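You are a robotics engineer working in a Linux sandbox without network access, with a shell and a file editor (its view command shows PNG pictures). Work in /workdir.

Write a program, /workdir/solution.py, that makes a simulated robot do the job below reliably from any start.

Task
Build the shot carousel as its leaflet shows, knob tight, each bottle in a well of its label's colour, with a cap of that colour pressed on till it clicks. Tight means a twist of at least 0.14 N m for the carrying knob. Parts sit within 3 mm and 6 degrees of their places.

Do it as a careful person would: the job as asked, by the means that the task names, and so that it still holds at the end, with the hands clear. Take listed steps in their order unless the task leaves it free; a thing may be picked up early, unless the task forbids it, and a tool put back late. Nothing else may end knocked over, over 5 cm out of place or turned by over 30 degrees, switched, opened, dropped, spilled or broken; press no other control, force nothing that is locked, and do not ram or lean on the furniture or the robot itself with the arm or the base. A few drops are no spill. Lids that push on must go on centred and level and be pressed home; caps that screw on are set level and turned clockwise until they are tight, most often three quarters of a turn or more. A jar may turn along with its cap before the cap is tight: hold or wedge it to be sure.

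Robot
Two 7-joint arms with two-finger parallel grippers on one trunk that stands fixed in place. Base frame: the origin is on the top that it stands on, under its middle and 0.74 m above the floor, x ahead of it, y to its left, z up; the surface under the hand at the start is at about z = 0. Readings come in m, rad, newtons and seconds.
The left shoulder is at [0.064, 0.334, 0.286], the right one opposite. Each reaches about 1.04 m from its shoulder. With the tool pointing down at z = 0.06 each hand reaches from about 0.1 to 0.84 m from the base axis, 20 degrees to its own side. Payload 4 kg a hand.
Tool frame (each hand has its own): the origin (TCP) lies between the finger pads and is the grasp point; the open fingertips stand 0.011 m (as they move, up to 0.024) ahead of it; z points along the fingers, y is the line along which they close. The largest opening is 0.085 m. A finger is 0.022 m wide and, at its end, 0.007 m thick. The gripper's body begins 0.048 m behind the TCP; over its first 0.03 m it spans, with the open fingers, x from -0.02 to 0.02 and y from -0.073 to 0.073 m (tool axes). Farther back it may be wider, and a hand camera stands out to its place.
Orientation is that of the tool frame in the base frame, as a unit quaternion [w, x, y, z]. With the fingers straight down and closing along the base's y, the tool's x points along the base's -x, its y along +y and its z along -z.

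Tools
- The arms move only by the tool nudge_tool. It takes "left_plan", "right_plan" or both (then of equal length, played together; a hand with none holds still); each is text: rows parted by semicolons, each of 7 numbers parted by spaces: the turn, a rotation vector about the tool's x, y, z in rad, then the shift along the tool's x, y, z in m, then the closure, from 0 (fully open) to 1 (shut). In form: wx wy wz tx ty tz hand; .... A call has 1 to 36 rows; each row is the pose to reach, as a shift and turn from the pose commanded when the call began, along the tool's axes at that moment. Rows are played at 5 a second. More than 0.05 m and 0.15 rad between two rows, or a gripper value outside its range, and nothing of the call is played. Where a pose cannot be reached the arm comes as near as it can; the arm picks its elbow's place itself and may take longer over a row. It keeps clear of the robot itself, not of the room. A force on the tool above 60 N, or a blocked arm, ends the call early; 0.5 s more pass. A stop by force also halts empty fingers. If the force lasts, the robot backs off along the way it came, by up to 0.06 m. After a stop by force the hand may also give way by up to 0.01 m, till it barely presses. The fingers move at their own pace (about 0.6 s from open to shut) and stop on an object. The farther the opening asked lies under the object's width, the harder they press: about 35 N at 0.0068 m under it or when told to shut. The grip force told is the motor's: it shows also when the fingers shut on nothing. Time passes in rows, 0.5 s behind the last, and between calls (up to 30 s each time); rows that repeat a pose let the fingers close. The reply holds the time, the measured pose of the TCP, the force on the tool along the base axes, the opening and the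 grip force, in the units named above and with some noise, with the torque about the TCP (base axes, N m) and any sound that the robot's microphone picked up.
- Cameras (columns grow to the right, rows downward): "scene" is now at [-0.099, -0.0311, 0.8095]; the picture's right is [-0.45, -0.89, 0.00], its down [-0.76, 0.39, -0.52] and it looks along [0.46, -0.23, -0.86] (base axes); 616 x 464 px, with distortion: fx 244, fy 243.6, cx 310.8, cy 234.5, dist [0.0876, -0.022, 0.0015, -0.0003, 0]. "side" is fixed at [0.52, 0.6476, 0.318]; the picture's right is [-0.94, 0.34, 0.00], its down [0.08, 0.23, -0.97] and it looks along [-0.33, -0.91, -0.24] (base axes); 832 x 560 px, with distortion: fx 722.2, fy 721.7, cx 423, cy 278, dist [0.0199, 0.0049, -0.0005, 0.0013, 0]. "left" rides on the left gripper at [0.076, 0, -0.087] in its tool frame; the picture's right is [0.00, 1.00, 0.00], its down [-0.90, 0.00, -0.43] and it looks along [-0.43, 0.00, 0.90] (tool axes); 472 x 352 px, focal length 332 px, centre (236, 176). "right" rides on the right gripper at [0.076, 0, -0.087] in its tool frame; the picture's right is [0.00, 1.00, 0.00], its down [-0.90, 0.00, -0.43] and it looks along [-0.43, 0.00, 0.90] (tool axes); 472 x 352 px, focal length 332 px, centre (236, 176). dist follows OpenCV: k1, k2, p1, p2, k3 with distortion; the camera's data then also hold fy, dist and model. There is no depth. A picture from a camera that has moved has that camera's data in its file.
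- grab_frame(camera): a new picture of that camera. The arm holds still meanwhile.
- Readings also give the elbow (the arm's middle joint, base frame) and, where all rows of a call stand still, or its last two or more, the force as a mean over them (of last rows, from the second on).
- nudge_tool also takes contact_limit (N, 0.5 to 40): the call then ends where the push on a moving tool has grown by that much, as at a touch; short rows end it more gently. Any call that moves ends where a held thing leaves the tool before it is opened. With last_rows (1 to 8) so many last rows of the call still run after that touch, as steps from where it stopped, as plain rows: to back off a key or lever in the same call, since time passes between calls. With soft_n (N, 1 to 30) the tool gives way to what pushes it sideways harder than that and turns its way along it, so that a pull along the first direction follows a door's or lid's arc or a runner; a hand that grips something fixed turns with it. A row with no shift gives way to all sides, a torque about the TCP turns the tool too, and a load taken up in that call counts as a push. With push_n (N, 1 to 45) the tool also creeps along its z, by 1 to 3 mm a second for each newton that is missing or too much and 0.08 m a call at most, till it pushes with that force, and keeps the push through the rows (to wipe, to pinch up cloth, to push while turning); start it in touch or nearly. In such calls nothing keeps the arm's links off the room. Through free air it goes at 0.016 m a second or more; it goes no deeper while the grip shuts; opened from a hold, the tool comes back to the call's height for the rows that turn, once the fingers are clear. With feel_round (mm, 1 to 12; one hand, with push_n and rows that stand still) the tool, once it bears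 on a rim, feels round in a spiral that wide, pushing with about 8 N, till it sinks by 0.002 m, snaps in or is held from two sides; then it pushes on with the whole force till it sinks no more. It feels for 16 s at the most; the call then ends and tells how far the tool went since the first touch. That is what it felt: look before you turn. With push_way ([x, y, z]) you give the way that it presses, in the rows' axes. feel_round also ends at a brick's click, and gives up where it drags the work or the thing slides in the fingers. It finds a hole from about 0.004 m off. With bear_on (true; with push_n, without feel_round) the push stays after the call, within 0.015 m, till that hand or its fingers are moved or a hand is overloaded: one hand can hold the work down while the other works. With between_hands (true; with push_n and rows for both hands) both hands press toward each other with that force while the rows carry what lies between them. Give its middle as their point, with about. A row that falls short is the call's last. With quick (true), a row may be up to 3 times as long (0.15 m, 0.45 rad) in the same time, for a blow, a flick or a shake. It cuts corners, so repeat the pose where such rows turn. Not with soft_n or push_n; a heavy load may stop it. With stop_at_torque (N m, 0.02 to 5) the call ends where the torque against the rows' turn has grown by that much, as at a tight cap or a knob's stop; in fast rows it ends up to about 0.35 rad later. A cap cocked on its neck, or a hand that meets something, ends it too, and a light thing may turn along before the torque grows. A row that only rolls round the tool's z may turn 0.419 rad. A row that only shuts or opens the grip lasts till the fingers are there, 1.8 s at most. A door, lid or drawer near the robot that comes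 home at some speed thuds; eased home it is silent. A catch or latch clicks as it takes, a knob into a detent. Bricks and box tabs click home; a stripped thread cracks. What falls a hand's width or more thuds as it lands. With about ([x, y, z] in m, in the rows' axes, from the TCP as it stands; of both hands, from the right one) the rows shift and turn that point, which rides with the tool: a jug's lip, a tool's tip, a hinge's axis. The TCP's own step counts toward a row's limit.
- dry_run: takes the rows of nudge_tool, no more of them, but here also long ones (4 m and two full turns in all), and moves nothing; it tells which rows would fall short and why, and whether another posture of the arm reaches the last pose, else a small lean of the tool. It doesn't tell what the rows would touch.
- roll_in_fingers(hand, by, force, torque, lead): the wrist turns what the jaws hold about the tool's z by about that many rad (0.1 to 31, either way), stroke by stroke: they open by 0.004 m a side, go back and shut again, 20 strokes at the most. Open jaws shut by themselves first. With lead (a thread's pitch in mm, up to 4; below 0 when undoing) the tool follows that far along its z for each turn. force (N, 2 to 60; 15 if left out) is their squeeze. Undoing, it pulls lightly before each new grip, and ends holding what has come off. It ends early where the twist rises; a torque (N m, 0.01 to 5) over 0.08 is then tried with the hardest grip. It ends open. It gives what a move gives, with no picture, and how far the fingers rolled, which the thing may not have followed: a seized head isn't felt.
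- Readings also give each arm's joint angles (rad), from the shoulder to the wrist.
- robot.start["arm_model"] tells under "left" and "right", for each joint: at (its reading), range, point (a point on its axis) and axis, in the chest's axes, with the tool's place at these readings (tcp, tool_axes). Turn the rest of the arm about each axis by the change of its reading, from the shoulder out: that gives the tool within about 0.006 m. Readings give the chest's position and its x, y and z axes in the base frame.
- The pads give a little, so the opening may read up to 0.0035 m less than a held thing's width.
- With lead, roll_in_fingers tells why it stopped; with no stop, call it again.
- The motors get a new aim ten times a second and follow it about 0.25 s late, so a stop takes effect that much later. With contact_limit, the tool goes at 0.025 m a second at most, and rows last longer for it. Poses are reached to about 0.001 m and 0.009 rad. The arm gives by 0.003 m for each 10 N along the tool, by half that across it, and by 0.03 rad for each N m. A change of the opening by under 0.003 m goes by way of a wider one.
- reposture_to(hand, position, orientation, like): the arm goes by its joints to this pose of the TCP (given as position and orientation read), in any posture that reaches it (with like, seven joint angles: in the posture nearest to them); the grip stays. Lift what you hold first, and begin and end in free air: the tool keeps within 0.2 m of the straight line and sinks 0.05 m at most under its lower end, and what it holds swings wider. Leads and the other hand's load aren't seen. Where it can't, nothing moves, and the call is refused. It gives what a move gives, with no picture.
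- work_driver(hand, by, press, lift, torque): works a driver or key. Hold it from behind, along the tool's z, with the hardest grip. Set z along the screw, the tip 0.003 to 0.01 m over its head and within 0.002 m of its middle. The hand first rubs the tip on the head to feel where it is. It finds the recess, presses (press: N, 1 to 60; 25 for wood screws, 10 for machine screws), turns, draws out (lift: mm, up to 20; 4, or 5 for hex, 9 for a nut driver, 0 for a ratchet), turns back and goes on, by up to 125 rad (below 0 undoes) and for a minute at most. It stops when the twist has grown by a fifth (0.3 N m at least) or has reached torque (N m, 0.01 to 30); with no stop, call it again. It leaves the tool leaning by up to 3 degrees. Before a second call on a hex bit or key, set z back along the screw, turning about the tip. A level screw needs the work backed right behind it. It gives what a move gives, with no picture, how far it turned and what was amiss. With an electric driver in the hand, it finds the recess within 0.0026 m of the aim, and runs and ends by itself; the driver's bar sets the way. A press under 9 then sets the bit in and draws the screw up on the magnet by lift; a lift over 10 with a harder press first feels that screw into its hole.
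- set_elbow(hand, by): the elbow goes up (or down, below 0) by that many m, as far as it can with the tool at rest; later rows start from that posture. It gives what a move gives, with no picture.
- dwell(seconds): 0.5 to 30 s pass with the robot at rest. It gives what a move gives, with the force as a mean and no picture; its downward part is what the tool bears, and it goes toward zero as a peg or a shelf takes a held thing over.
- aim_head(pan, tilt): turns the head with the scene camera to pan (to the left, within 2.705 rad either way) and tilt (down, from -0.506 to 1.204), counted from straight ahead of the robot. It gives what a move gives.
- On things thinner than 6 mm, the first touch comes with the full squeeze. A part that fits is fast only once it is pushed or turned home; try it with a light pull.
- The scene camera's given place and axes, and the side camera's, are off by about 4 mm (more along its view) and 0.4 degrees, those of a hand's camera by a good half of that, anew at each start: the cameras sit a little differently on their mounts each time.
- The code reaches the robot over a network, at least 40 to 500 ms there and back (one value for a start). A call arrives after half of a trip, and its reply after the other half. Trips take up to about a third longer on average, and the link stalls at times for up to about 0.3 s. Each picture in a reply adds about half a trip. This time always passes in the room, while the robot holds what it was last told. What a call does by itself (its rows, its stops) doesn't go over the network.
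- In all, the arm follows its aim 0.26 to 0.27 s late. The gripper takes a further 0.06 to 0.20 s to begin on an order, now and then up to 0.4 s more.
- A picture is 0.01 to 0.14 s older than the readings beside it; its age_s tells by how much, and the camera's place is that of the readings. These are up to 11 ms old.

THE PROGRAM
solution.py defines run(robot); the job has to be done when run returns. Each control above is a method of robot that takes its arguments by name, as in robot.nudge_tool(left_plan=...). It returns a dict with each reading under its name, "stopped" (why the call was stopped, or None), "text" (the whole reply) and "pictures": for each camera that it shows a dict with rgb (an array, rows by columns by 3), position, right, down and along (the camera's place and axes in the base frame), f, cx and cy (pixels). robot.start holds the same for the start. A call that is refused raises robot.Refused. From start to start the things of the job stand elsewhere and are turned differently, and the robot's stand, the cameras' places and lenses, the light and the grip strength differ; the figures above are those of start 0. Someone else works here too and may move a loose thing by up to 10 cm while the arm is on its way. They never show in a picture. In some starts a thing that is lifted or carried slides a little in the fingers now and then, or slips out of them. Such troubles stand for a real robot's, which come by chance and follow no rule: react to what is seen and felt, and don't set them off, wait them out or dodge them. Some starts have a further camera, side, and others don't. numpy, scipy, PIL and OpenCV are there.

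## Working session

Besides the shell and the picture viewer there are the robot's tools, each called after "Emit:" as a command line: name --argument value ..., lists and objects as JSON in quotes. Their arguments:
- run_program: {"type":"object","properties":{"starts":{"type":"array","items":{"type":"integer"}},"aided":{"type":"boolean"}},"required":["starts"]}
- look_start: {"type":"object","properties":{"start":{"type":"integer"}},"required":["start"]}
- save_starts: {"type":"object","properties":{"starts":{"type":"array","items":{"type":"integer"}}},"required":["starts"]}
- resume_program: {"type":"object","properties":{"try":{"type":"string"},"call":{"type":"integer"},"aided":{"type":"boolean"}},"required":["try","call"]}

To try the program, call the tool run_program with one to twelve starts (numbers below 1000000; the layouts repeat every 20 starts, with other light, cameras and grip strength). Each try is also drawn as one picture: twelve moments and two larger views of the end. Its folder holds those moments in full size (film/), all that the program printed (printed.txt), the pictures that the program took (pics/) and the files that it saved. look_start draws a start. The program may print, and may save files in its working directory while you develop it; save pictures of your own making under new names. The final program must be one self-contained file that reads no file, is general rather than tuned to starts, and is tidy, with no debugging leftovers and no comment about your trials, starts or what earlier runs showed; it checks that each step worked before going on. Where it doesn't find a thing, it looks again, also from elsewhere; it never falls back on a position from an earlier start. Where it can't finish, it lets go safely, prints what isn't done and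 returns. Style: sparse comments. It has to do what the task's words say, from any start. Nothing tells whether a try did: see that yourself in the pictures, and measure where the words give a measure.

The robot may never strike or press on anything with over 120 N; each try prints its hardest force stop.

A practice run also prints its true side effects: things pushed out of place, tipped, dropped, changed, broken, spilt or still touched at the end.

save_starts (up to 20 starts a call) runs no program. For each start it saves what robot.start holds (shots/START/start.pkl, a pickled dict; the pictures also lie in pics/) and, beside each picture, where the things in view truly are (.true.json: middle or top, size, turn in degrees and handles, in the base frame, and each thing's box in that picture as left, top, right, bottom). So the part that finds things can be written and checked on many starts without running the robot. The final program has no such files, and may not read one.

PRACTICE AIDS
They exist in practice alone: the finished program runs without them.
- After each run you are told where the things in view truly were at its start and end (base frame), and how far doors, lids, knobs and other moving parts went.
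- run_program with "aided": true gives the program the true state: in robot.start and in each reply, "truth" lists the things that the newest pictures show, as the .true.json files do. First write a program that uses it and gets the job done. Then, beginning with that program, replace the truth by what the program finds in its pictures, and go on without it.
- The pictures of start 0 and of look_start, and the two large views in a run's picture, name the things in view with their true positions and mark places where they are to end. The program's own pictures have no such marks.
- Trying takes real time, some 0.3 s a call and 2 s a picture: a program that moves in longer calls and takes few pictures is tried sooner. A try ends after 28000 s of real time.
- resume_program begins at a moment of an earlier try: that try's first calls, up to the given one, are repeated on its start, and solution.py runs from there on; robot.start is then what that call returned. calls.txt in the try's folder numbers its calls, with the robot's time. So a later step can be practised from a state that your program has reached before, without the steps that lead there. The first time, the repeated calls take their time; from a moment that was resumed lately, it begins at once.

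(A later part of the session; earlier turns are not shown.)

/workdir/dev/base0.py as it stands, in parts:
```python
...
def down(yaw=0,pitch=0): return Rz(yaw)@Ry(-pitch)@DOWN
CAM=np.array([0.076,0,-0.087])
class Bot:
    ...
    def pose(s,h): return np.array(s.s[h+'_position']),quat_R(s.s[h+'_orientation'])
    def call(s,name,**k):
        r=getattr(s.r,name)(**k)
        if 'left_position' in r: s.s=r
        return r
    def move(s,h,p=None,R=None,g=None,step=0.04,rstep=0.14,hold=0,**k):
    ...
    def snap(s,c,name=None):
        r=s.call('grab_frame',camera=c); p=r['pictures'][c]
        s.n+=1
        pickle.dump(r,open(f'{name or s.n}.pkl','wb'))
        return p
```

```bash
cd /workdir/runs/003_start2; ls . pics film; cut -c1-600 printed.txt | head -12;  cut -c1-600 printed.txt | tail -40; cat calls.txt | cut -c1-200 | head -5; python3 -c "
import cv2,glob,numpy as np
fs=sorted(glob.glob('pics/*left.png'))
print(fs)
a=[cv2.imread(f)[::-1,::-1] for f in fs][-10:]
cv2.imwrite('/tmp/a.png',cv2.resize(a[0],None,fx=2,fy=2,interpolation=cv2.INTER_CUBIC))
cv2.imwrite('/tmp/b.png',np.vstack([np.hstack(a[7:10]),np.hstack(a[6:3:-1]),np.hstack(a[1:4])]))
"
```

```text
.:
1.pkl
10.pkl
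2.pkl
3.pkl
4.pkl
5.pkl
6.pkl
7.pkl
8.pkl
9.pkl
calls.txt
film
film.png
pics
printed.txt
solution.py

film:
00_0s.png
01_0s.png
02_6s.png
03_6s.png
04_6s.png
05_12s.png
06_12s.png
07_18s.png
08_18s.png
09_18s.png
10_21s.png
11_21s.png

pics:
000_left.json
000_left.png
000_right.json
000_right.png
000_scene.json
000_scene.png
000_side.json
000_side.png
002_left.json
002_left.png
004_left.json
004_left.png
007_left.json
007_left.png
009_left.json
009_left.png
011_left.json
011_left.png
014_left.json
014_left.png
016_left.json
016_left.png
018_left.json
018_left.png
021_left.json
021_left.png
023_left.json
023_left.png
/workdir/runs/003_start2 True
1.2599868774414062 [] ['stopped', 'text', 't', 'left_position', 'left_orientation', 'left_force', 'left_wrist_torque', 'left_width', 'left_finger_force', 'left_joint angles', 'left_elbow', 'right_position', 'right_orientation', 'right_force', 'right_wrist_torque', 'right_width', 'right_finger_force', 'right_joint angles', 'right_elbow', "left joints allow a turn about the tool's z of", 'chest position', 'chest axes', 'head pan, tilt', 'truth', 'pictures']
 1.8 [0.4387, 0.0499, 0.3605] [0.248, 0.002, 0.969, -0.002] F [-0.2, 0.3, -0.5] T [0.01, 0.0, 0.0] w 0.0853 0.0 None ["left joints allow a turn about the tool's z of: [1.047, -5.236]"]
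0.8829240798950195
1.6347618103027344 [] ['stopped', 'text', 't', 'left_position', 'left_orientation', 'left_force', 'left_wrist_torque', 'left_width', 'left_finger_force', 'left_joint angles', 'left_elbow', 'right_position', 'right_orientation', 'right_force', 'right_wrist_torque', 'right_width', 'right_finger_force', 'right_joint angles', 'right_elbow', "left joints allow a turn about the tool's z of", 'chest position', 'chest axes', 'head pan, tilt', 'truth', 'pictures']
 4.3 [0.5258, 0.1608, 0.2095] [0.247, -0.002, 0.969, 0.0] F [-0.3, 0.0, -0.7] T [0.0, 0.03, -0.03] w 0.0853 0.1 None ["left joints allow a turn about the tool's z of: [1.396, -6.283]"]
0.8061158657073975
1.8392386436462402 [] ['stopped', 'text', 't', 'left_position', 'left_orientation', 'left_force', 'left_wrist_torque', 'left_width', 'left_finger_force', 'left_joint angles', 'left_elbow', 'right_position', 'right_orientation', 'right_force', 'right_wrist_torque', 'right_width', 'right_finger_force', 'right_joint angles', 'right_elbow', "left joints allow a turn about the tool's z of", 'chest position', 'chest axes', 'head pan, tilt', 'truth', 'pictures']
 6.3 [0.5304, 0.0491, 0.2084] [0.247, -0.001, 0.969, 0.003] F [-0.6, 0.8, -0.1] T [0.02, -0.02, 0.01] w 0.0853 0.1 None ["left joints allow a turn about the tool's z of: [1.396, -6.283]"]
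1.2264139652252197
1.1007144451141357 [] ['stopped', 'text', 't', 'left_position', 'left_orientation', 'left_force', 'left_wrist_torque', 'left_width', 'left_finger_force', 'left_joint angles', 'left_elbow', 'right_position', 'right_orientation', 'right_force', 'right_wrist_torque', 'right_width', 'right_finger_force', 'right_joint angles', 'right_elbow', "left joints allow a turn about the tool's z of", 'chest position', 'chest axes', 'head pan, tilt', 'truth', 'pictures']
 8.3 [0.5274, -0.0601, 0.2111] [0.249, 0.001, 0.968, -0.002] F [0.0, 0.5, 0.4] T [0.0, 0.0, 0.0] w 0.0853 0.0 None ["left joints allow a turn about the tool's z of: [1.396, -6.109]"]
left_force: [-0.7, -0.1, 0.4]
left_wrist_torque: [0.0, -0.02, -0.01]
left_width: 0.0853
left_finger_force: 0.2
left_joint angles: [0.641, 0.675, -0.25, 0.894, 0.538, 1.257, 2.251]
left_elbow: [0.2728, 0.1767, 0.6194]
right_position: [0.4628, -0.4233, 0.2683]
right_orientation: [0.0, 0.0, 1.0, 0.001]
right_force: [-0.9, 0.1, 0.2]
right_wrist_torque: [0.03, -0.01, 0.0]
right_width: 0.0853
right_finger_force: 0.1
right_joint angles: [0.485, 0.396, 1.016, 1.67, -0.353, 1.274, -2.539]
right_elbow: [0.2125, -0.2612, 0.6721]
left joints allow a turn about the tool's z of: [0.873, -5.76]
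chest position: [0.0001, -0.0001, 0.2859]
chest axes: [[1.0, -0.0001, 0.0], [0.0001, 1.0, 0.0], [0.0, 0.0, 1.0]]
head pan, tilt: [-0.005, 1.068]
t: 19.9
left_position: [0.6279, -0.0601, 0.3494]
left_orientation: [0.248, 0.002, 0.969, 0.0]
left_force: [-0.7, -0.1, 0.4]
left_wrist_torque: [0.0, -0.02, -0.01]
left_width: 0.0853
left_finger_force: 0.2
left_joint angles: [0.641, 0.675, -0.25, 0.894, 0.538, 1.257, 2.251]
left_elbow: [0.2728, 0.1767, 0.6194]
right_position: [0.4628, -0.4233, 0.2683]
right_orientation: [0.0, 0.0, 1.0, 0.001]
right_force: [-0.9, 0.1, 0.2]
right_wrist_torque: [0.03, -0.01, 0.0]
right_width: 0.0853
right_finger_force: 0.1
right_joint angles: [0.485, 0.396, 1.016, 1.67, -0.353, 1.274, -2.539]
right_elbow: [0.2125, -0.2612, 0.6721]
left joints allow a turn about the tool's z of: [0.873, -5.76]
chest position: [0.0001, -0.0001, 0.2859]
chest axes: [[1.0, -0.0001, 0.0], [0.0001, 1.0, 0.0], [0.0, 0.0, 1.0]]
head pan, tilt: [-0.005, 1.068]
{'stopped': None, 'text': 'left hand would fall short: row 1 (row 1: joint 4, 6 at its end (1 is at the shoulder); short by 0.751 m and 0.017 rad; no clear posture reaches the last pose from here)', 'left hand would fall short': 'row 1 (row 1: joint 4, 6 at its end (1 is at the shoulder); short by 0.751 m and 0.017 rad; no clear posture reaches the last pose from here)', 'truth': [{'name': 'carousel foot', 'centre': [0.328, 0.07, 0.075], 'size': [0.15, 0.15, 0.15], 'yaw': -87.0, 'tilt': 0, 'foot_top_z': [0.0, 0.15]}, {'name': 'bearing ring', 'centre': [0.466, 0.292, 0.006], 'size': [0.056, 0.0
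1 1.8 s nudge_tool
2 2.0 s grab_frame
3 4.3 s nudge_tool
4 4.5 s grab_frame
5 6.3 s nudge_tool
['pics/000_left.png', 'pics/002_left.png', 'pics/004_left.png', 'pics/007_left.png', 'pics/009_left.png', 'pics/011_left.png', 'pics/014_left.png', 'pics/016_left.png', 'pics/018_left.png', 'pics/021_left.png', 'pics/023_left.png']
```

View /tmp/b.png

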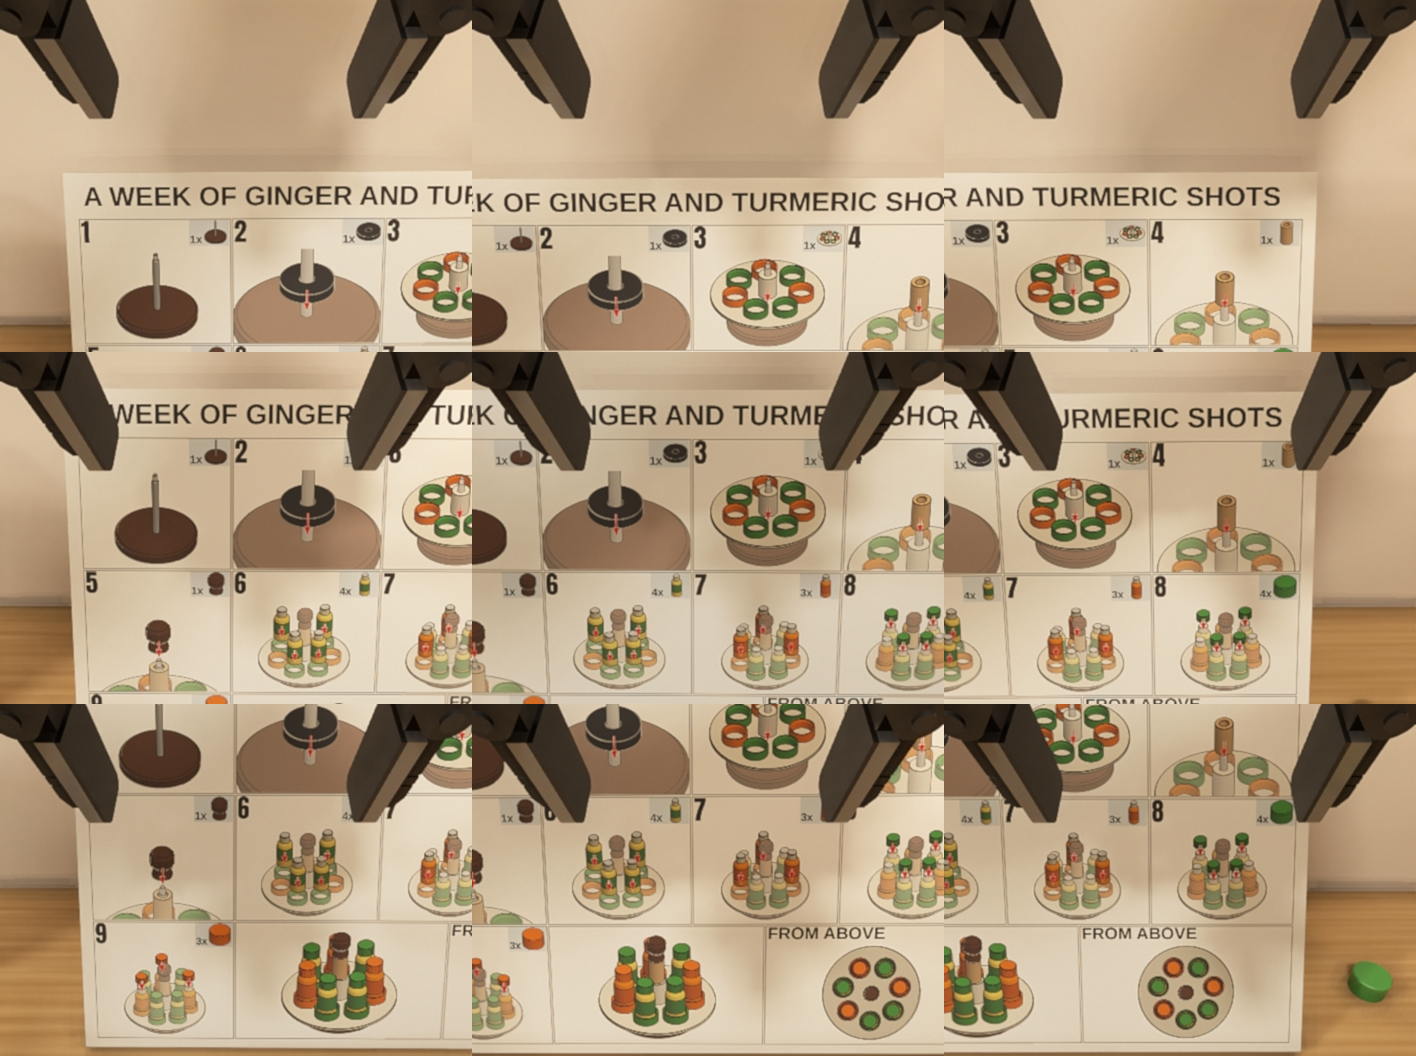

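```bash
cd /workdir
python3 -c "import torch" ; python3 -c "import sklearn"; python3 -c "import matplotlib"; python3 --version; which gcc g++ cc
cat > solution.py <<'E'
import sys; sys.path.insert(0,'/workdir/dev')
from base0 import *
def run(robot):
    b=Bot(robot)
    h='left'
    def look(t,dist,yaw,pitch,name):
        R=down(yaw,pitch); al=R@np.array([-0.4314,0,0.9021]); dn=R@np.array([-0.9021,0,-0.4314])
        ray=al-0.12*dn; ray/=np.linalg.norm(ray)
        p=np.array(t)-ray*dist-R@CAM
        p0,_=b.pose(h)
        if np.linalg.norm(p[:2]-p0[:2])>0.03 and min(p[2],p0[2])<0.2:
            b.move(h,[p0[0],p0[1],max(p0[2],0.22)])
            b.move(h,[p[0],p[1],0.22],R,hold=2)
        b.move(h,p,R)
        e=[np.round((b.pose(h)[0]-p)*1000,1)]
        for i in range(2):
            b.call('dwell',seconds=0.5); e.append(np.round((b.pose(h)[0]-p)*1000,1))
        print(name,p.round(3),*e,Rot.from_matrix(R.T@b.pose(h)[1]).as_rotvec().round(4),b.s['stopped'])
        b.snap(h,name)
    look((0.309,0.273,0.02),0.33,0,-0.3,'tt0')
    look((0.309,0.273,0.02),0.30,1.5,0,'tt1')
    look((0.309,0.273,0.02),0.30,3.0,0,'tt2')
    look((0.466,0.292,0.01),0.17,1.2,0,'ring')
    look((0.453,0.153,0.03),0.18,0,0.3,'sleeve')
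    look((0.453,0.153,0.03),0.2,0,-0.2,'sleeve2')
    look((0.46,-0.03,0.03),0.22,0,0.1,'knob')
    look((0.328,0.07,0.06),0.31,0,0,'foot')
    look((0.328,0.07,0.06),0.31,1.6,0,'foot2')
    look((0.328,0.07,0.14),0.18,0,0.6,'spindle')
    look((0.331,-0.067,0.05),0.2,0,0.5,'bottle')
    look((0.192,-0.015,0.01),0.17,0,0.2,'cap')
    look((0.309,0.273,0.02),0.24,1.5,0.3,'tt3')
E
```

```text
Python 3.13.15Traceback (most recent call last):
  File "<string>", line 1, in <module>
    import torch
ModuleNotFoundError: No module named 'torch'
Traceback (most recent call last):
  File "<string>", line 1, in <module>
    import sklearn
ModuleNotFoundError: No module named 'sklearn'
Traceback (most recent call last):
  File "<string>", line 1, in <module>
    import matplotlib
ModuleNotFoundError: No module named 'matplotlib'
which: no gcc in (/usr/local/sbin:/usr/local/bin:/usr/sbin:/usr/bin:/sbin:/bin)
which: no g++ in (/usr/local/sbin:/usr/local/bin:/usr/sbin:/usr/bin:/sbin:/bin)
which: no cc in (/usr/local/sbin:/usr/local/bin:/usr/sbin:/usr/bin:/sbin:/bin)
```

Emit:
run_program --starts '[2]' --aided true

```text
start 2: the program ran to its end; ended at 94 s after 68 calls; force stops 0; side effects: none; picture: runs/004_start2/film.png
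truly, at the start (base frame, m): carousel foot middle [0.328, 0.07, 0.075], turned -87.0 degrees; bearing ring middle [0.466, 0.292, 0.006], turned -99.0 degrees; day turntable middle [0.309, 0.273, 0.027], turned -90.0 degrees; ginger shot bottle middle [0.382, -0.277, 0.042], turned 89.0 degrees; turmeric shot bottle middle [0.079, -0.208, 0.042], turned 108.0 degrees; ginger shot bottle middle [0.297, -0.21, 0.042], turned 82.0 degrees; turmeric shot bottle middle [0.369, -0.136, 0.042], turned -170.0 degrees; ginger shot bottle middle [0.331, -0.067, 0.042], turned 159.0 degrees; turmeric shot bottle middle [0.572, -0.313, 0.042], turned -157.0 degrees; ginger shot bottle middle [0.446, -0.208, 0.042], turned -161.0 degrees; column sleeve middle [0.453, 0.153, 0.025], turned 80.0 degrees; green shot cap middle [0.602, -0.227, 0.009], turned 105.0 degrees; orange shot cap middle [0.23, -0.069, 0.009], turned -58.0 degrees; green shot cap middle [0.393, -0.377, 0.009], turned 68.0 degrees; orange shot cap middle [0.192, -0.015, 0.009], turned -92.0 degrees; green shot cap middle [0.214, -0.197, 0.009], turned -179.0 degrees
truly, at the end (base frame, m): carousel foot middle [0.328, 0.07, 0.075], turned -87.0 degrees; bearing ring middle [0.466, 0.292, 0.006], turned -99.0 degrees; day turntable middle [0.309, 0.273, 0.027], turned -90.0 degrees; ginger shot bottle middle [0.382, -0.277, 0.042], turned 89.0 degrees; turmeric shot bottle middle [0.079, -0.208, 0.042], turned 108.0 degrees; ginger shot bottle middle [0.297, -0.21, 0.042], turned 82.0 degrees; turmeric shot bottle middle [0.369, -0.136, 0.042], turned -170.0 degrees; ginger shot bottle middle [0.331, -0.067, 0.042], turned 159.0 degrees; turmeric shot bottle middle [0.572, -0.313, 0.042], turned -157.0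 degrees; ginger shot bottle middle [0.446, -0.208, 0.042], turned -161.0 degrees; column sleeve middle [0.453, 0.153, 0.025], turned 80.0 degrees; green shot cap middle [0.602, -0.227, 0.009], turned 105.0 degrees; orange shot cap middle [0.23, -0.069, 0.009], turned -58.0 degrees; green shot cap middle [0.393, -0.377, 0.009], turned 68.0 degrees; orange shot cap middle [0.192, -0.015, 0.009], turned -92.0 degrees; green shot cap middle [0.214, -0.197, 0.009], turned -179.0 degrees
tt0 [0.347 0.273 0.244] [-1.3 -0.5 -0.2] [-0.9 -0.9 -0.3] [-0.9 -0.9 -0.3] [0.0014 0.001  0.0043] None
tt1 [0.308 0.253 0.217] [0.1 0.1 0.5] [0.3 0.3 0.6] [0.3 0.3 0.6] [ 0.0028 -0.0001 -0.0015] None
tt2 [0.329 0.27  0.217] [-0.6 -0.3  0.2] [-0.4 -0.5  0.3] [-0.4 -0.5  0.3] [ 0.0017 -0.0041  0.0006] None
ring [0.474 0.312 0.084] [-0.6  0.2 -1.6] [-0.4  0.5 -0.7] [-0.5  0.5 -0.7] [ 0.0011 -0.0017  0.0018] None
sleeve [0.446 0.153 0.115] [0.5 0.7 1.2] [0.5 0.6 1.2] [0.5 0.6 1.2] [-0.0017 -0.001   0.0023] None
sleeve2 [0.485 0.153 0.128] [-0.7 -1.3  0.5] [-0.6 -1.2  1. ] [-0.6 -1.2  0.9] [ 0.0024  0.0023 -0.0038] None
knob [ 0.453 -0.03   0.151] [ 0.6  1.2 -1. ] [ 0.7  1.3 -0.9] [ 0.7  1.4 -1. ] [-0.0021  0.004  -0.0019] None
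foot [0.305 0.07  0.267] [0.9 0.8 1.3] [0.7 0.7 0.8] [0.7 0.7 0.9] [ 0.     0.002 -0.002] None
foot2 [0.329 0.047 0.267] [-1.4 -0.5  2.3] [-1.4 -0.2  2.3] [-1.4 -0.2  2.2] [-0.      0.0028  0.0009] None
spindle [0.296 0.07  0.219] [ 1.2  0.  -0.7] [ 1.4 -0.9 -0.7] [ 1.5 -0.9 -0.7] [ 0.     -0.0011  0.    ] None
bottle [ 0.292 -0.067  0.146] [ 1.5  1.2 -1.3] [ 1.7  1.4 -1.1] [ 1.7  1.4 -1.2] [-0.0024  0.0028 -0.0014] None
cap [ 0.198 -0.015  0.087] [0.5 2.5 0.2] [0.3 2.8 0.1] [0.3 2.9 0. ] [-0.002   0.0017  0.0002] None
tt3 [0.306 0.231 0.154] [ 3.  -2.8 -1. ] [ 3.1 -2.7 -0.7] [ 3.  -2.7 -0.7] [ 0.0024 -0.0027  0.0018] None
```

```bash
cd /workdir; cat > dev/mont.py <<'E'
import sys,cv2,pickle,numpy as np
def load(f):
    if f.endswith('.pkl'):
        r=pickle.load(open(f,'rb')); return list(r['pictures'].values())[0]['rgb'][:,:,::-1].copy()
    return cv2.imread(f)
def mont(ims,cols=3,scale=1,out='/tmp/m.png'):
    h,w=ims[0].shape[:2]
    a=[cv2.resize(i,(int(w*scale),int(h*scale)),interpolation=cv2.INTER_CUBIC if scale>1 else cv2.INTER_AREA) for i in ims]
    while len(a)%cols:a.append(a[0]*0)
    cv2.imwrite(out,np.vstack([np.hstack(a[i:i+cols]) for i in range(0,len(a),cols)]))
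if __name__=='__main__':
    ims=[]
    for f in sys.argv[3:]:
        i=load(f); cv2.putText(i,f.split('/')[-1][:-4],(3,12),0,0.45,(255,0,255),1); ims.append(i)
    mont(ims,int(sys.argv[1]),float(sys.argv[2]))
E
cd runs/004_start2; python3 ../../dev/mont.py 4 1 tt0.pkl tt1.pkl tt3.pkl ring.pkl sleeve.pkl sleeve2.pkl knob.pkl foot.pkl foot2.pkl spindle.pkl bottle.pkl cap.pkl
```

```text
(no output)
```

View /tmp/m.png

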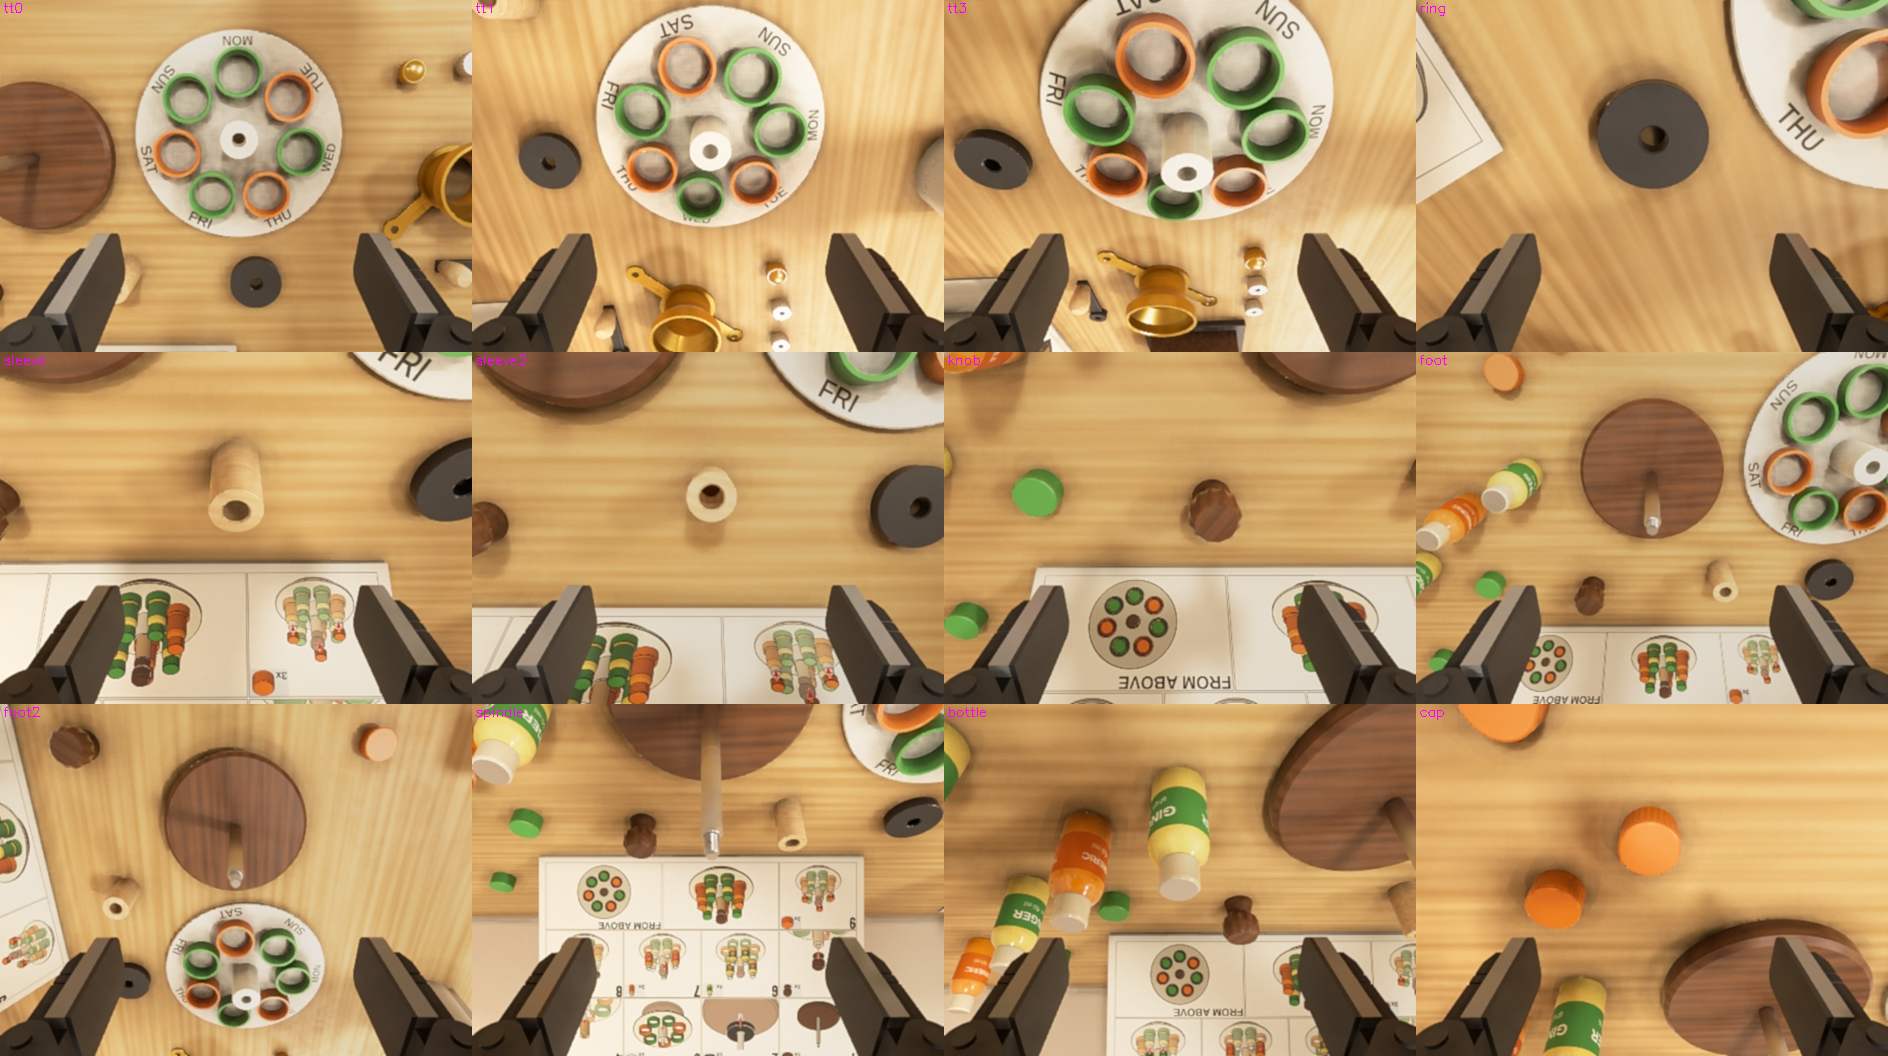

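```bash
cd /workdir; cat > dev/cam0.py <<'E'
import numpy as np, cv2, pickle, json
class View:
    def __init__(s,p):
        s.rgb=p['rgb']; s.c=np.array(p['position'],float); s.R=np.array([p['right'],p['down'],p['along']],float)
        s.f=np.array([p['f'],p.get('fy',p['f'])]); s.pp=np.array([p['cx'],p['cy']]); s.d=np.array(p.get('dist',[0]*5),float)
    def proj(s,P):
        q=(np.asarray(P,float)-s.c)@s.R.T
        x,y=q[...,0]/q[...,2],q[...,1]/q[...,2]
        k1,k2,p1,p2,k3=s.d; r=x*x+y*y; g=1+r*(k1+r*(k2+r*k3))
        return np.stack([x*g+2*p1*x*y+p2*(r+2*x*x),y*g+p1*(r+2*y*y)+2*p2*x*y],-1)*s.f+s.pp-0.5
    def ray(s,uv):
        K=np.array([[s.f[0],0,s.pp[0]-.5],[0,s.f[1],s.pp[1]-.5],[0,0,1]])
        n=cv2.undistortPoints(np.array(uv,float).reshape(-1,1,2),K,s.d).reshape(-1,2)
        return np.c_[n,np.ones(len(n))]@s.R
    def hit(s,uv,z):
        r=s.ray(uv); return s.c+r*((z-s.c[2])/r[:,2])[:,None]
    def warp(s,P):
        uv=s.proj(P).astype(np.float32); return cv2.remap(s.rgb,uv[...,0],uv[...,1],cv2.INTER_CUBIC)
def lv(f,c=None):
    r=pickle.load(open(f,'rb')); ps=r['pictures']; return View(ps[c] if c else list(ps.values())[0])
def elev(v,xy,z0=-0.01,z1=0.09,w=0.03,k=6000):
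    d=np.array(xy)-v.c[:2]; d/=np.linalg.norm(d); t=np.array([d[1],-d[0],0])
    u=np.arange(-w,w,1/k); z=np.arange(z1,z0,-1/k)
    P=np.array([*xy,0])+u[None,:,None]*t+z[:,None,None]*np.array([0,0,1])
    im=v.warp(P)[:,:,::-1].copy()
    for zz in range(int(np.ceil(z0*200))*5,int(z1*1000),5):
        r=int((z1-zz/1000)*k)
        for uu in range(-int(w*200)*5,int(w*1000),5): cv2.circle(im,(int((uu/1000+w)*k),r),1,(255,0,0) if uu else (0,0,255),-1)
        if zz%10==0: cv2.putText(im,str(zz),(0,r+4),0,0.45,(255,0,0))
    return im
E
cat > /tmp/s.py <<'E'
import sys; sys.path.insert(0,'/workdir/dev')
from cam0 import *
v=lv('shots/0/start.pkl','side'); l=lv('shots/0/start.pkl','left')
print(v.hit([[302,482]],0.04),l.hit([[404,165]],0.04))
print(v.hit([[302,482]],0.045),l.hit([[404,165]],0.045), v.hit([[304,531]],0))
k=v.hit([[304,531]],0)[0,:2]
R='runs/004_start2/'
ims=[elev(v,k),elev(v,(0.429,-0.18)),elev(lv(R+'bottle.pkl'),(0.331,-0.067)),elev(lv(R+'spindle.pkl'),(0.328,0.07),0.06,0.16),elev(v,(0.229,0.09))]
h=min(i.shape[0] for i in ims)
cv2.imwrite('/tmp/m.png',np.hstack([i[:h] for i in ims]))
from scipy.spatial.transform import Rotation as Rot
for s in range(6):
    d=pickle.load(open(f'shots/{s}/start.pkl','rb'))
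    for h in ['left','right']:
        q=d[h+'_orientation'];Rt=Rot.from_quat([*q[1:],q[0]]).as_matrix();v=View(d['pictures'][h])
        print(s,h,(Rt.T@(v.c-d[h+'_position'])).round(4),(v.R@Rt)[2].round(4))
for n in ['tt0','tt1','tt2','ring','cap']:
    d=pickle.load(open(R+n+'.pkl','rb'));h='left'
    q=d[h+'_orientation'];Rt=Rot.from_quat([*q[1:],q[0]]).as_matrix();v=View(d['pictures'][h])
    print(n,h,(Rt.T@(v.c-d[h+'_position'])).round(4),(v.R@Rt)[2].round(4),len(d['truth']))
E
python3 /tmp/s.py
```

```text
[[0.4388776  0.15805205 0.04      ]] [[0.4333441  0.15011398 0.04      ]]
[[0.44033664 0.16685687 0.045     ]] [[0.43114588 0.14734751 0.045     ]] [[4.39243675e-01 1.59783632e-01 5.55111512e-17]]
0 left [ 0.076  -0.0001 -0.0857] [-0.4314  0.      0.9021]
0 right [ 0.0748 -0.0001 -0.0864] [-4.314e-01  2.000e-04  9.022e-01]
1 left [ 0.0754  0.0002 -0.0853] [-0.4287 -0.001   0.9035]
1 right [ 0.0769  0.0006 -0.0868] [-0.4289 -0.0013  0.9034]
2 left [ 0.0756 -0.0004 -0.0858] [-4.314e-01 -2.000e-04  9.021e-01]
2 right [ 0.0758  0.0011 -0.0868] [-4.312e-01  2.000e-04  9.022e-01]
3 left [ 0.0758  0.0003 -0.0853] [-0.4302 -0.0017  0.9028]
3 right [ 0.0761 -0.001  -0.0867] [-0.4297 -0.0027  0.903 ]
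4 left [ 0.0755  0.0005 -0.0854] [-4.296e-01  9.000e-04  9.030e-01]
4 right [ 0.0767 -0.0007 -0.0865] [-4.299e-01  5.000e-04  9.029e-01]
5 left [ 0.0758  0.0003 -0.085 ] [-4.315e-01 -7.000e-04  9.020e-01]
5 right [ 0.077  -0.0009 -0.0863] [-0.4312  0.0011  0.9023]Traceback (most recent call last):
  File "/tmp/s.py", line 19, in <module>
    q=d[h+'_orientation'];Rt=Rot.from_quat([*q[1:],q[0]]).as_matrix();v=View(d['pictures'][h])
      ~^^^^^^^^^^^^^^^^^^
KeyError: 'left_orientation'
```

View /tmp/m.png

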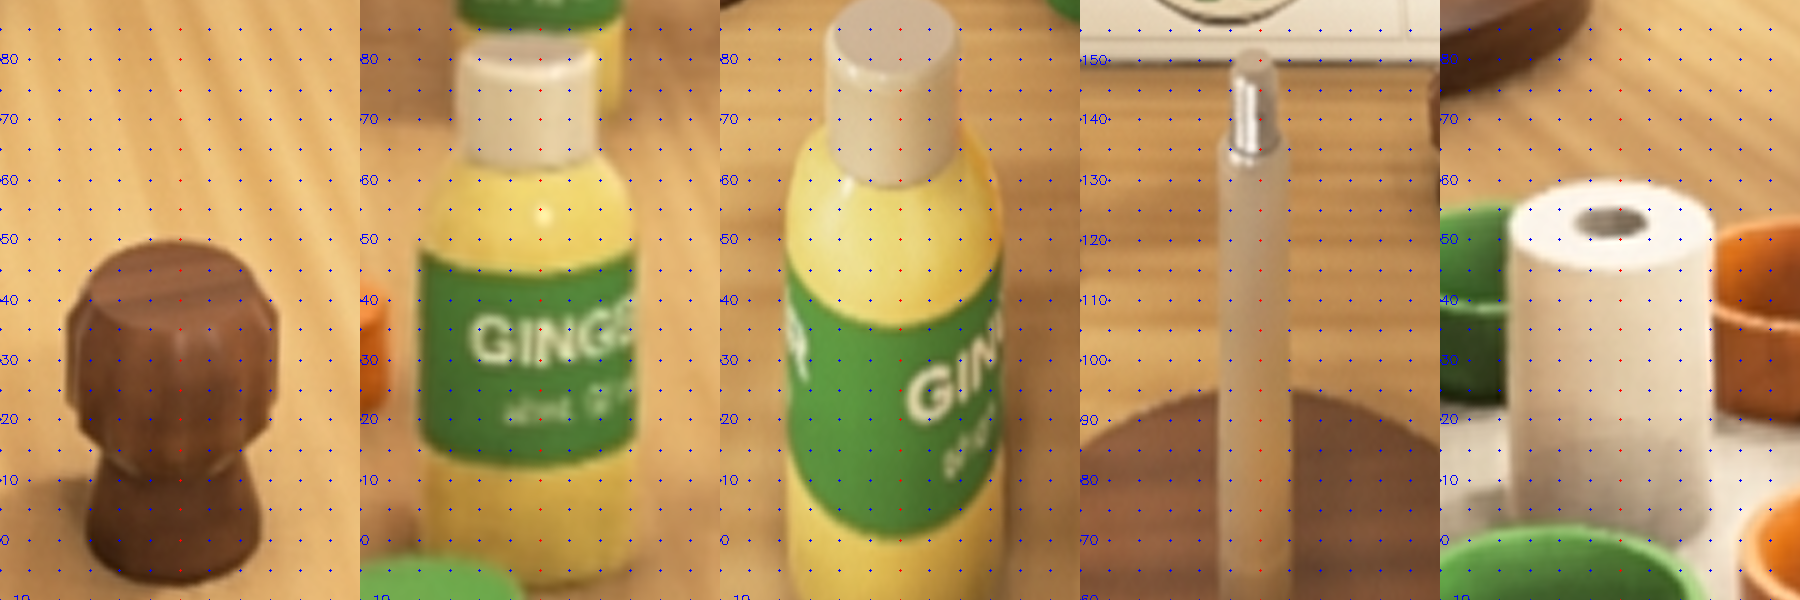

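```bash
cd /workdir
cat >> dev/base0.py <<'E'
    def settle(s,h,p,R,n=4,tol=0.0003):
        es=[]
        for i in range(n):
            e=s.pose(h)[0]-p; es.append(np.round(e*1000,1).tolist())
            if np.linalg.norm(e)<tol: break
            s.move(h,p,R,hold=1)
        print('  settle',es,np.round((s.pose(h)[0]-p)*1000,1))
    def truth(s,name):
        return [t for t in s.s['truth'] if name in t['name']]
    def tr(s,*names):
        print('  truth',[(t['name'][:8],t['centre'],t['yaw'],t['tilt']) for n in names for t in s.truth(n)[:1]])
    def rep(s,h,tag=''):
        r=s.s
        extra=[l for l in r['text'].split('\n') if not l.startswith(('left_','right_','chest','head','t:','left joints','right joints'))]
        print(tag,r['t'],r[h+'_position'],'F',r[h+'_force'],'T',r[h+'_wrist_torque'],'w',r[h+'_width'],r[h+'_finger_force'],r['stopped'],extra)
E
cat > solution.py <<'E'
import sys; sys.path.insert(0,'/workdir/dev')
from base0 import *
def run(robot):
    b=Bot(robot)
    h='left'; R=down()
    A=np.array
    b.move(h,[0.22,0.12,0.3],R)
    R=down(1.57)
    b.move(h,[0.17,0.10,0.25],R)
    for g in [0,0.2,0.4,0.6,0.8,1]:
        b.move(h,[0.17,0.10,0.035],R,g=g,hold=3)
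        b.move(h,[0.17,0.10,0.005],R,step=0.002,contact_limit=2); b.rep(h,f'touch {g}')
    b.move(h,[0.17,0.10,0.22],R,g=0)
    R=down(0)
    foot=A(b.truth('foot')[0]['centre'][:2])
    for name,zg,g,zend in [('ring',0.024,0.1,0.06),('turntable',0.058,0.3,0.08),('sleeve',0.05,0.4,0.125)]:
        xy=A(b.truth(name)[0]['centre'][:2])
        b.move(h,[*xy,0.22],R,g=g)
        b.move(h,[*xy,zg],R,step=0.03)
        b.settle(h,A([*xy,zg]),R)
        b.snap(h,name+'_pre')
        b.move(h,g=1); b.rep(h,'grip')
        b.move(h,[*xy,zg+0.17],R,hold=2); b.rep(h,'lift')
        b.snap(h,name+'_held'); 
        b.move(h,[*foot,zg+0.17],R)
        b.move(h,[*foot,zg+0.155],R)
        b.settle(h,A([*foot,zg+0.155]),R)
        b.snap(h,name+'_over'); b.snap('side',name+'_side'); b.tr(name,'foot')
        b.move(h,[*foot,zg+0.125],R,step=0.003,contact_limit=4); b.rep(h,'in')
        if b.s['stopped']:
            b.move(h,hold=2,push_n=8,feel_round=4); b.rep(h,'feel')
        p=b.pose(h)[0]
        b.move(h,[*p[:2],zend],R,step=0.005,contact_limit=5); b.rep(h,'down')
        b.snap(h,name+'_down'); b.tr(name,'foot')
        b.move(h,g=g); b.rep(h,'open')
        b.move(h,[*p[:2],0.22],R); b.snap(h,name+'_after'); b.call('dwell',seconds=0.5); b.tr(name,'foot')
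E
```

```text
(no output)
```

Emit:
run_program --starts '[2]' --aided true

```text
start 2: the program ran to its end; ended at 135 s after 88 calls; force stops 0; side effects: none; picture: runs/005_start2/film.png
truly, at the start (base frame, m): carousel foot middle [0.328, 0.07, 0.075], turned -87.0 degrees; bearing ring middle [0.466, 0.292, 0.006], turned -99.0 degrees; day turntable middle [0.309, 0.273, 0.027], turned -90.0 degrees; ginger shot bottle middle [0.382, -0.277, 0.042], turned 89.0 degrees; turmeric shot bottle middle [0.079, -0.208, 0.042], turned 108.0 degrees; ginger shot bottle middle [0.297, -0.21, 0.042], turned 82.0 degrees; turmeric shot bottle middle [0.369, -0.136, 0.042], turned -170.0 degrees; ginger shot bottle middle [0.331, -0.067, 0.042], turned 159.0 degrees; turmeric shot bottle middle [0.572, -0.313, 0.042], turned -157.0 degrees; ginger shot bottle middle [0.446, -0.208, 0.042], turned -161.0 degrees; column sleeve middle [0.453, 0.153, 0.025], turned 80.0 degrees; green shot cap middle [0.602, -0.227, 0.009], turned 105.0 degrees; orange shot cap middle [0.23, -0.069, 0.009], turned -58.0 degrees; green shot cap middle [0.393, -0.377, 0.009], turned 68.0 degrees; orange shot cap middle [0.192, -0.015, 0.009], turned -92.0 degrees; green shot cap middle [0.214, -0.197, 0.009], turned -179.0 degrees
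truly, at the end (base frame, m): carousel foot middle [0.328, 0.07, 0.075], turned -87.0 degrees; day turntable middle [0.328, 0.071, 0.059], turned -90.0 degrees; ginger shot bottle middle [0.382, -0.277, 0.042], turned 89.0 degrees; turmeric shot bottle middle [0.079, -0.208, 0.042], turned 108.0 degrees; ginger shot bottle middle [0.297, -0.21, 0.042], turned 82.0 degrees; turmeric shot bottle middle [0.369, -0.136, 0.042], turned -170.0 degrees; ginger shot bottle middle [0.331, -0.067, 0.042], turned 159.0 degrees; turmeric shot bottle middle [0.572, -0.313, 0.042], turned -157.0 degrees; ginger shot bottle middle [0.446, -0.208, 0.042], turned -161.0 degrees; column sleeve middle [0.327, 0.071, 0.111], turned 72.0 degrees; green shot cap middle [0.602, -0.227, 0.009], turned 105.0 degrees; orange shot cap middle [0.23, -0.069, 0.009], turned -58.0 degrees; green shot cap middle [0.393, -0.377, 0.009], turned 68.0 degrees; orange shot cap middle [0.192, -0.015, 0.009], turned -92.0 degrees; green shot cap middle [0.214, -0.197, 0.009], turned -179.0 degrees; orange shot cap middle [0.126, -0.071, 0.009], turned 83.0 degrees
0.2727, 0.0579] F [0.3, -0.4, -0.2] T [0.02, 0.01, -0.02] w 0.0338 38.0 None []
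lift 81.5 [0.3058, 0.2712, 0.2274] F [0.4, 0.7, -2.2] T [0.0, -0.02, -0.03] w 0.0338 37.6 None []
  settle [[-0.8, -0.1, 0.9], [0.8, -0.1, -0.8], [-0.1, -0.1, 0.2]] [-0.1 -0.1  0.2]
  truth [('day turn', [0.327, 0.07, 0.182], -90.0, 0), ('carousel', [0.328, 0.07, 0.075], -87.0, 0)]
in 91.0 [0.3279, 0.0706, 0.183] F [1.0, -1.8, -3.1] T [-0.05, -0.03, -0.01] w 0.0338 37.7 None []
down 95.5 [0.3282, 0.0706, 0.1014] F [-0.6, -1.1, -3.1] T [0.03, -0.02, 0.03] w 0.0338 37.4 stopped in row 19 (left hand): the force on the tool changed by as much as was asked; the commanded pose now lies on the row's line, as far along as the tool got ["stopped in row 19 (left hand): the force on the tool changed by as much as was asked; the commanded pose now lies on the row's line, as far along as the tool got"]
  truth [('day turn', [0.328, 0.071, 0.07], -90.0, 0), ('carousel', [0.328, 0.07, 0.075], -87.0, 0)]
open 97.4 [0.3285, 0.0704, 0.1016] F [0.1, -0.8, 0.3] T [-0.02, 0.01, -0.01] w 0.0596 0.1 None []
  truth [('day turn', [0.328, 0.071, 0.059], -90.0, 0), ('carousel', [0.328, 0.07, 0.075], -87.0, 0)]
  settle [[1.3, 2.9, -0.3], [0.1, -0.3, 0.8], [0.6, -0.2, -0.3], [-0.7, -0.2, -1.6]] [-0.7 -0.1  0.9]
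grip 113.7 [0.4522, 0.1529, 0.0506] F [0.1, 0.1, 0.7] T [-0.01, -0.02, 0.04] w 0.0278 38.2 None []
lift 115.8 [0.4541, 0.151, 0.2209] F [-0.2, -0.4, -1.1] T [0.01, -0.01, 0.0] w 0.0278 37.7 None []
  settle [[-1.3, 0.2, -1.0], [0.0, -1.0, 0.3], [0.4, 0.4, -0.0], [-0.4, -0.3, 0.1]] [-0.3 -0.4 -1.1]
  truth [('column s', [0.329, 0.07, 0.178], 79.0, 0), ('carousel', [0.328, 0.07, 0.075], -87.0, 0)]
in 127.1 [0.3277, 0.0708, 0.1754] F [-0.5, -1.0, -0.3] T [-0.06, 0.06, 0.0] w 0.0274 38.1 None []
down 129.9 [0.3274, 0.0701, 0.1383] F [-0.4, 0.0, -0.5] T [-0.03, -0.03, 0.01] w 0.0272 38.3 stopped in row 10 (left hand): the force on the tool changed by as much as was asked; the commanded pose now lies on the row's line, as far along as the tool got ["stopped in row 10 (left hand): the force on the tool changed by as much as was asked; the commanded pose now lies on the row's line, as far along as the tool got"]
  truth [('column s', [0.328, 0.07, 0.112], 75.0, 2), ('carousel', [0.328, 0.07, 0.075], -87.0, 0)]
open 131.8 [0.328, 0.0707, 0.1383] F [-0.6, 0.6, -0.2] T [0.01, 0.02, 0.02] w 0.0508 0.0 None []
  truth [('column s', [0.327, 0.071, 0.111], 72.0, 0), ('carousel', [0.328, 0.07, 0.075], -87.0, 0)]
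```

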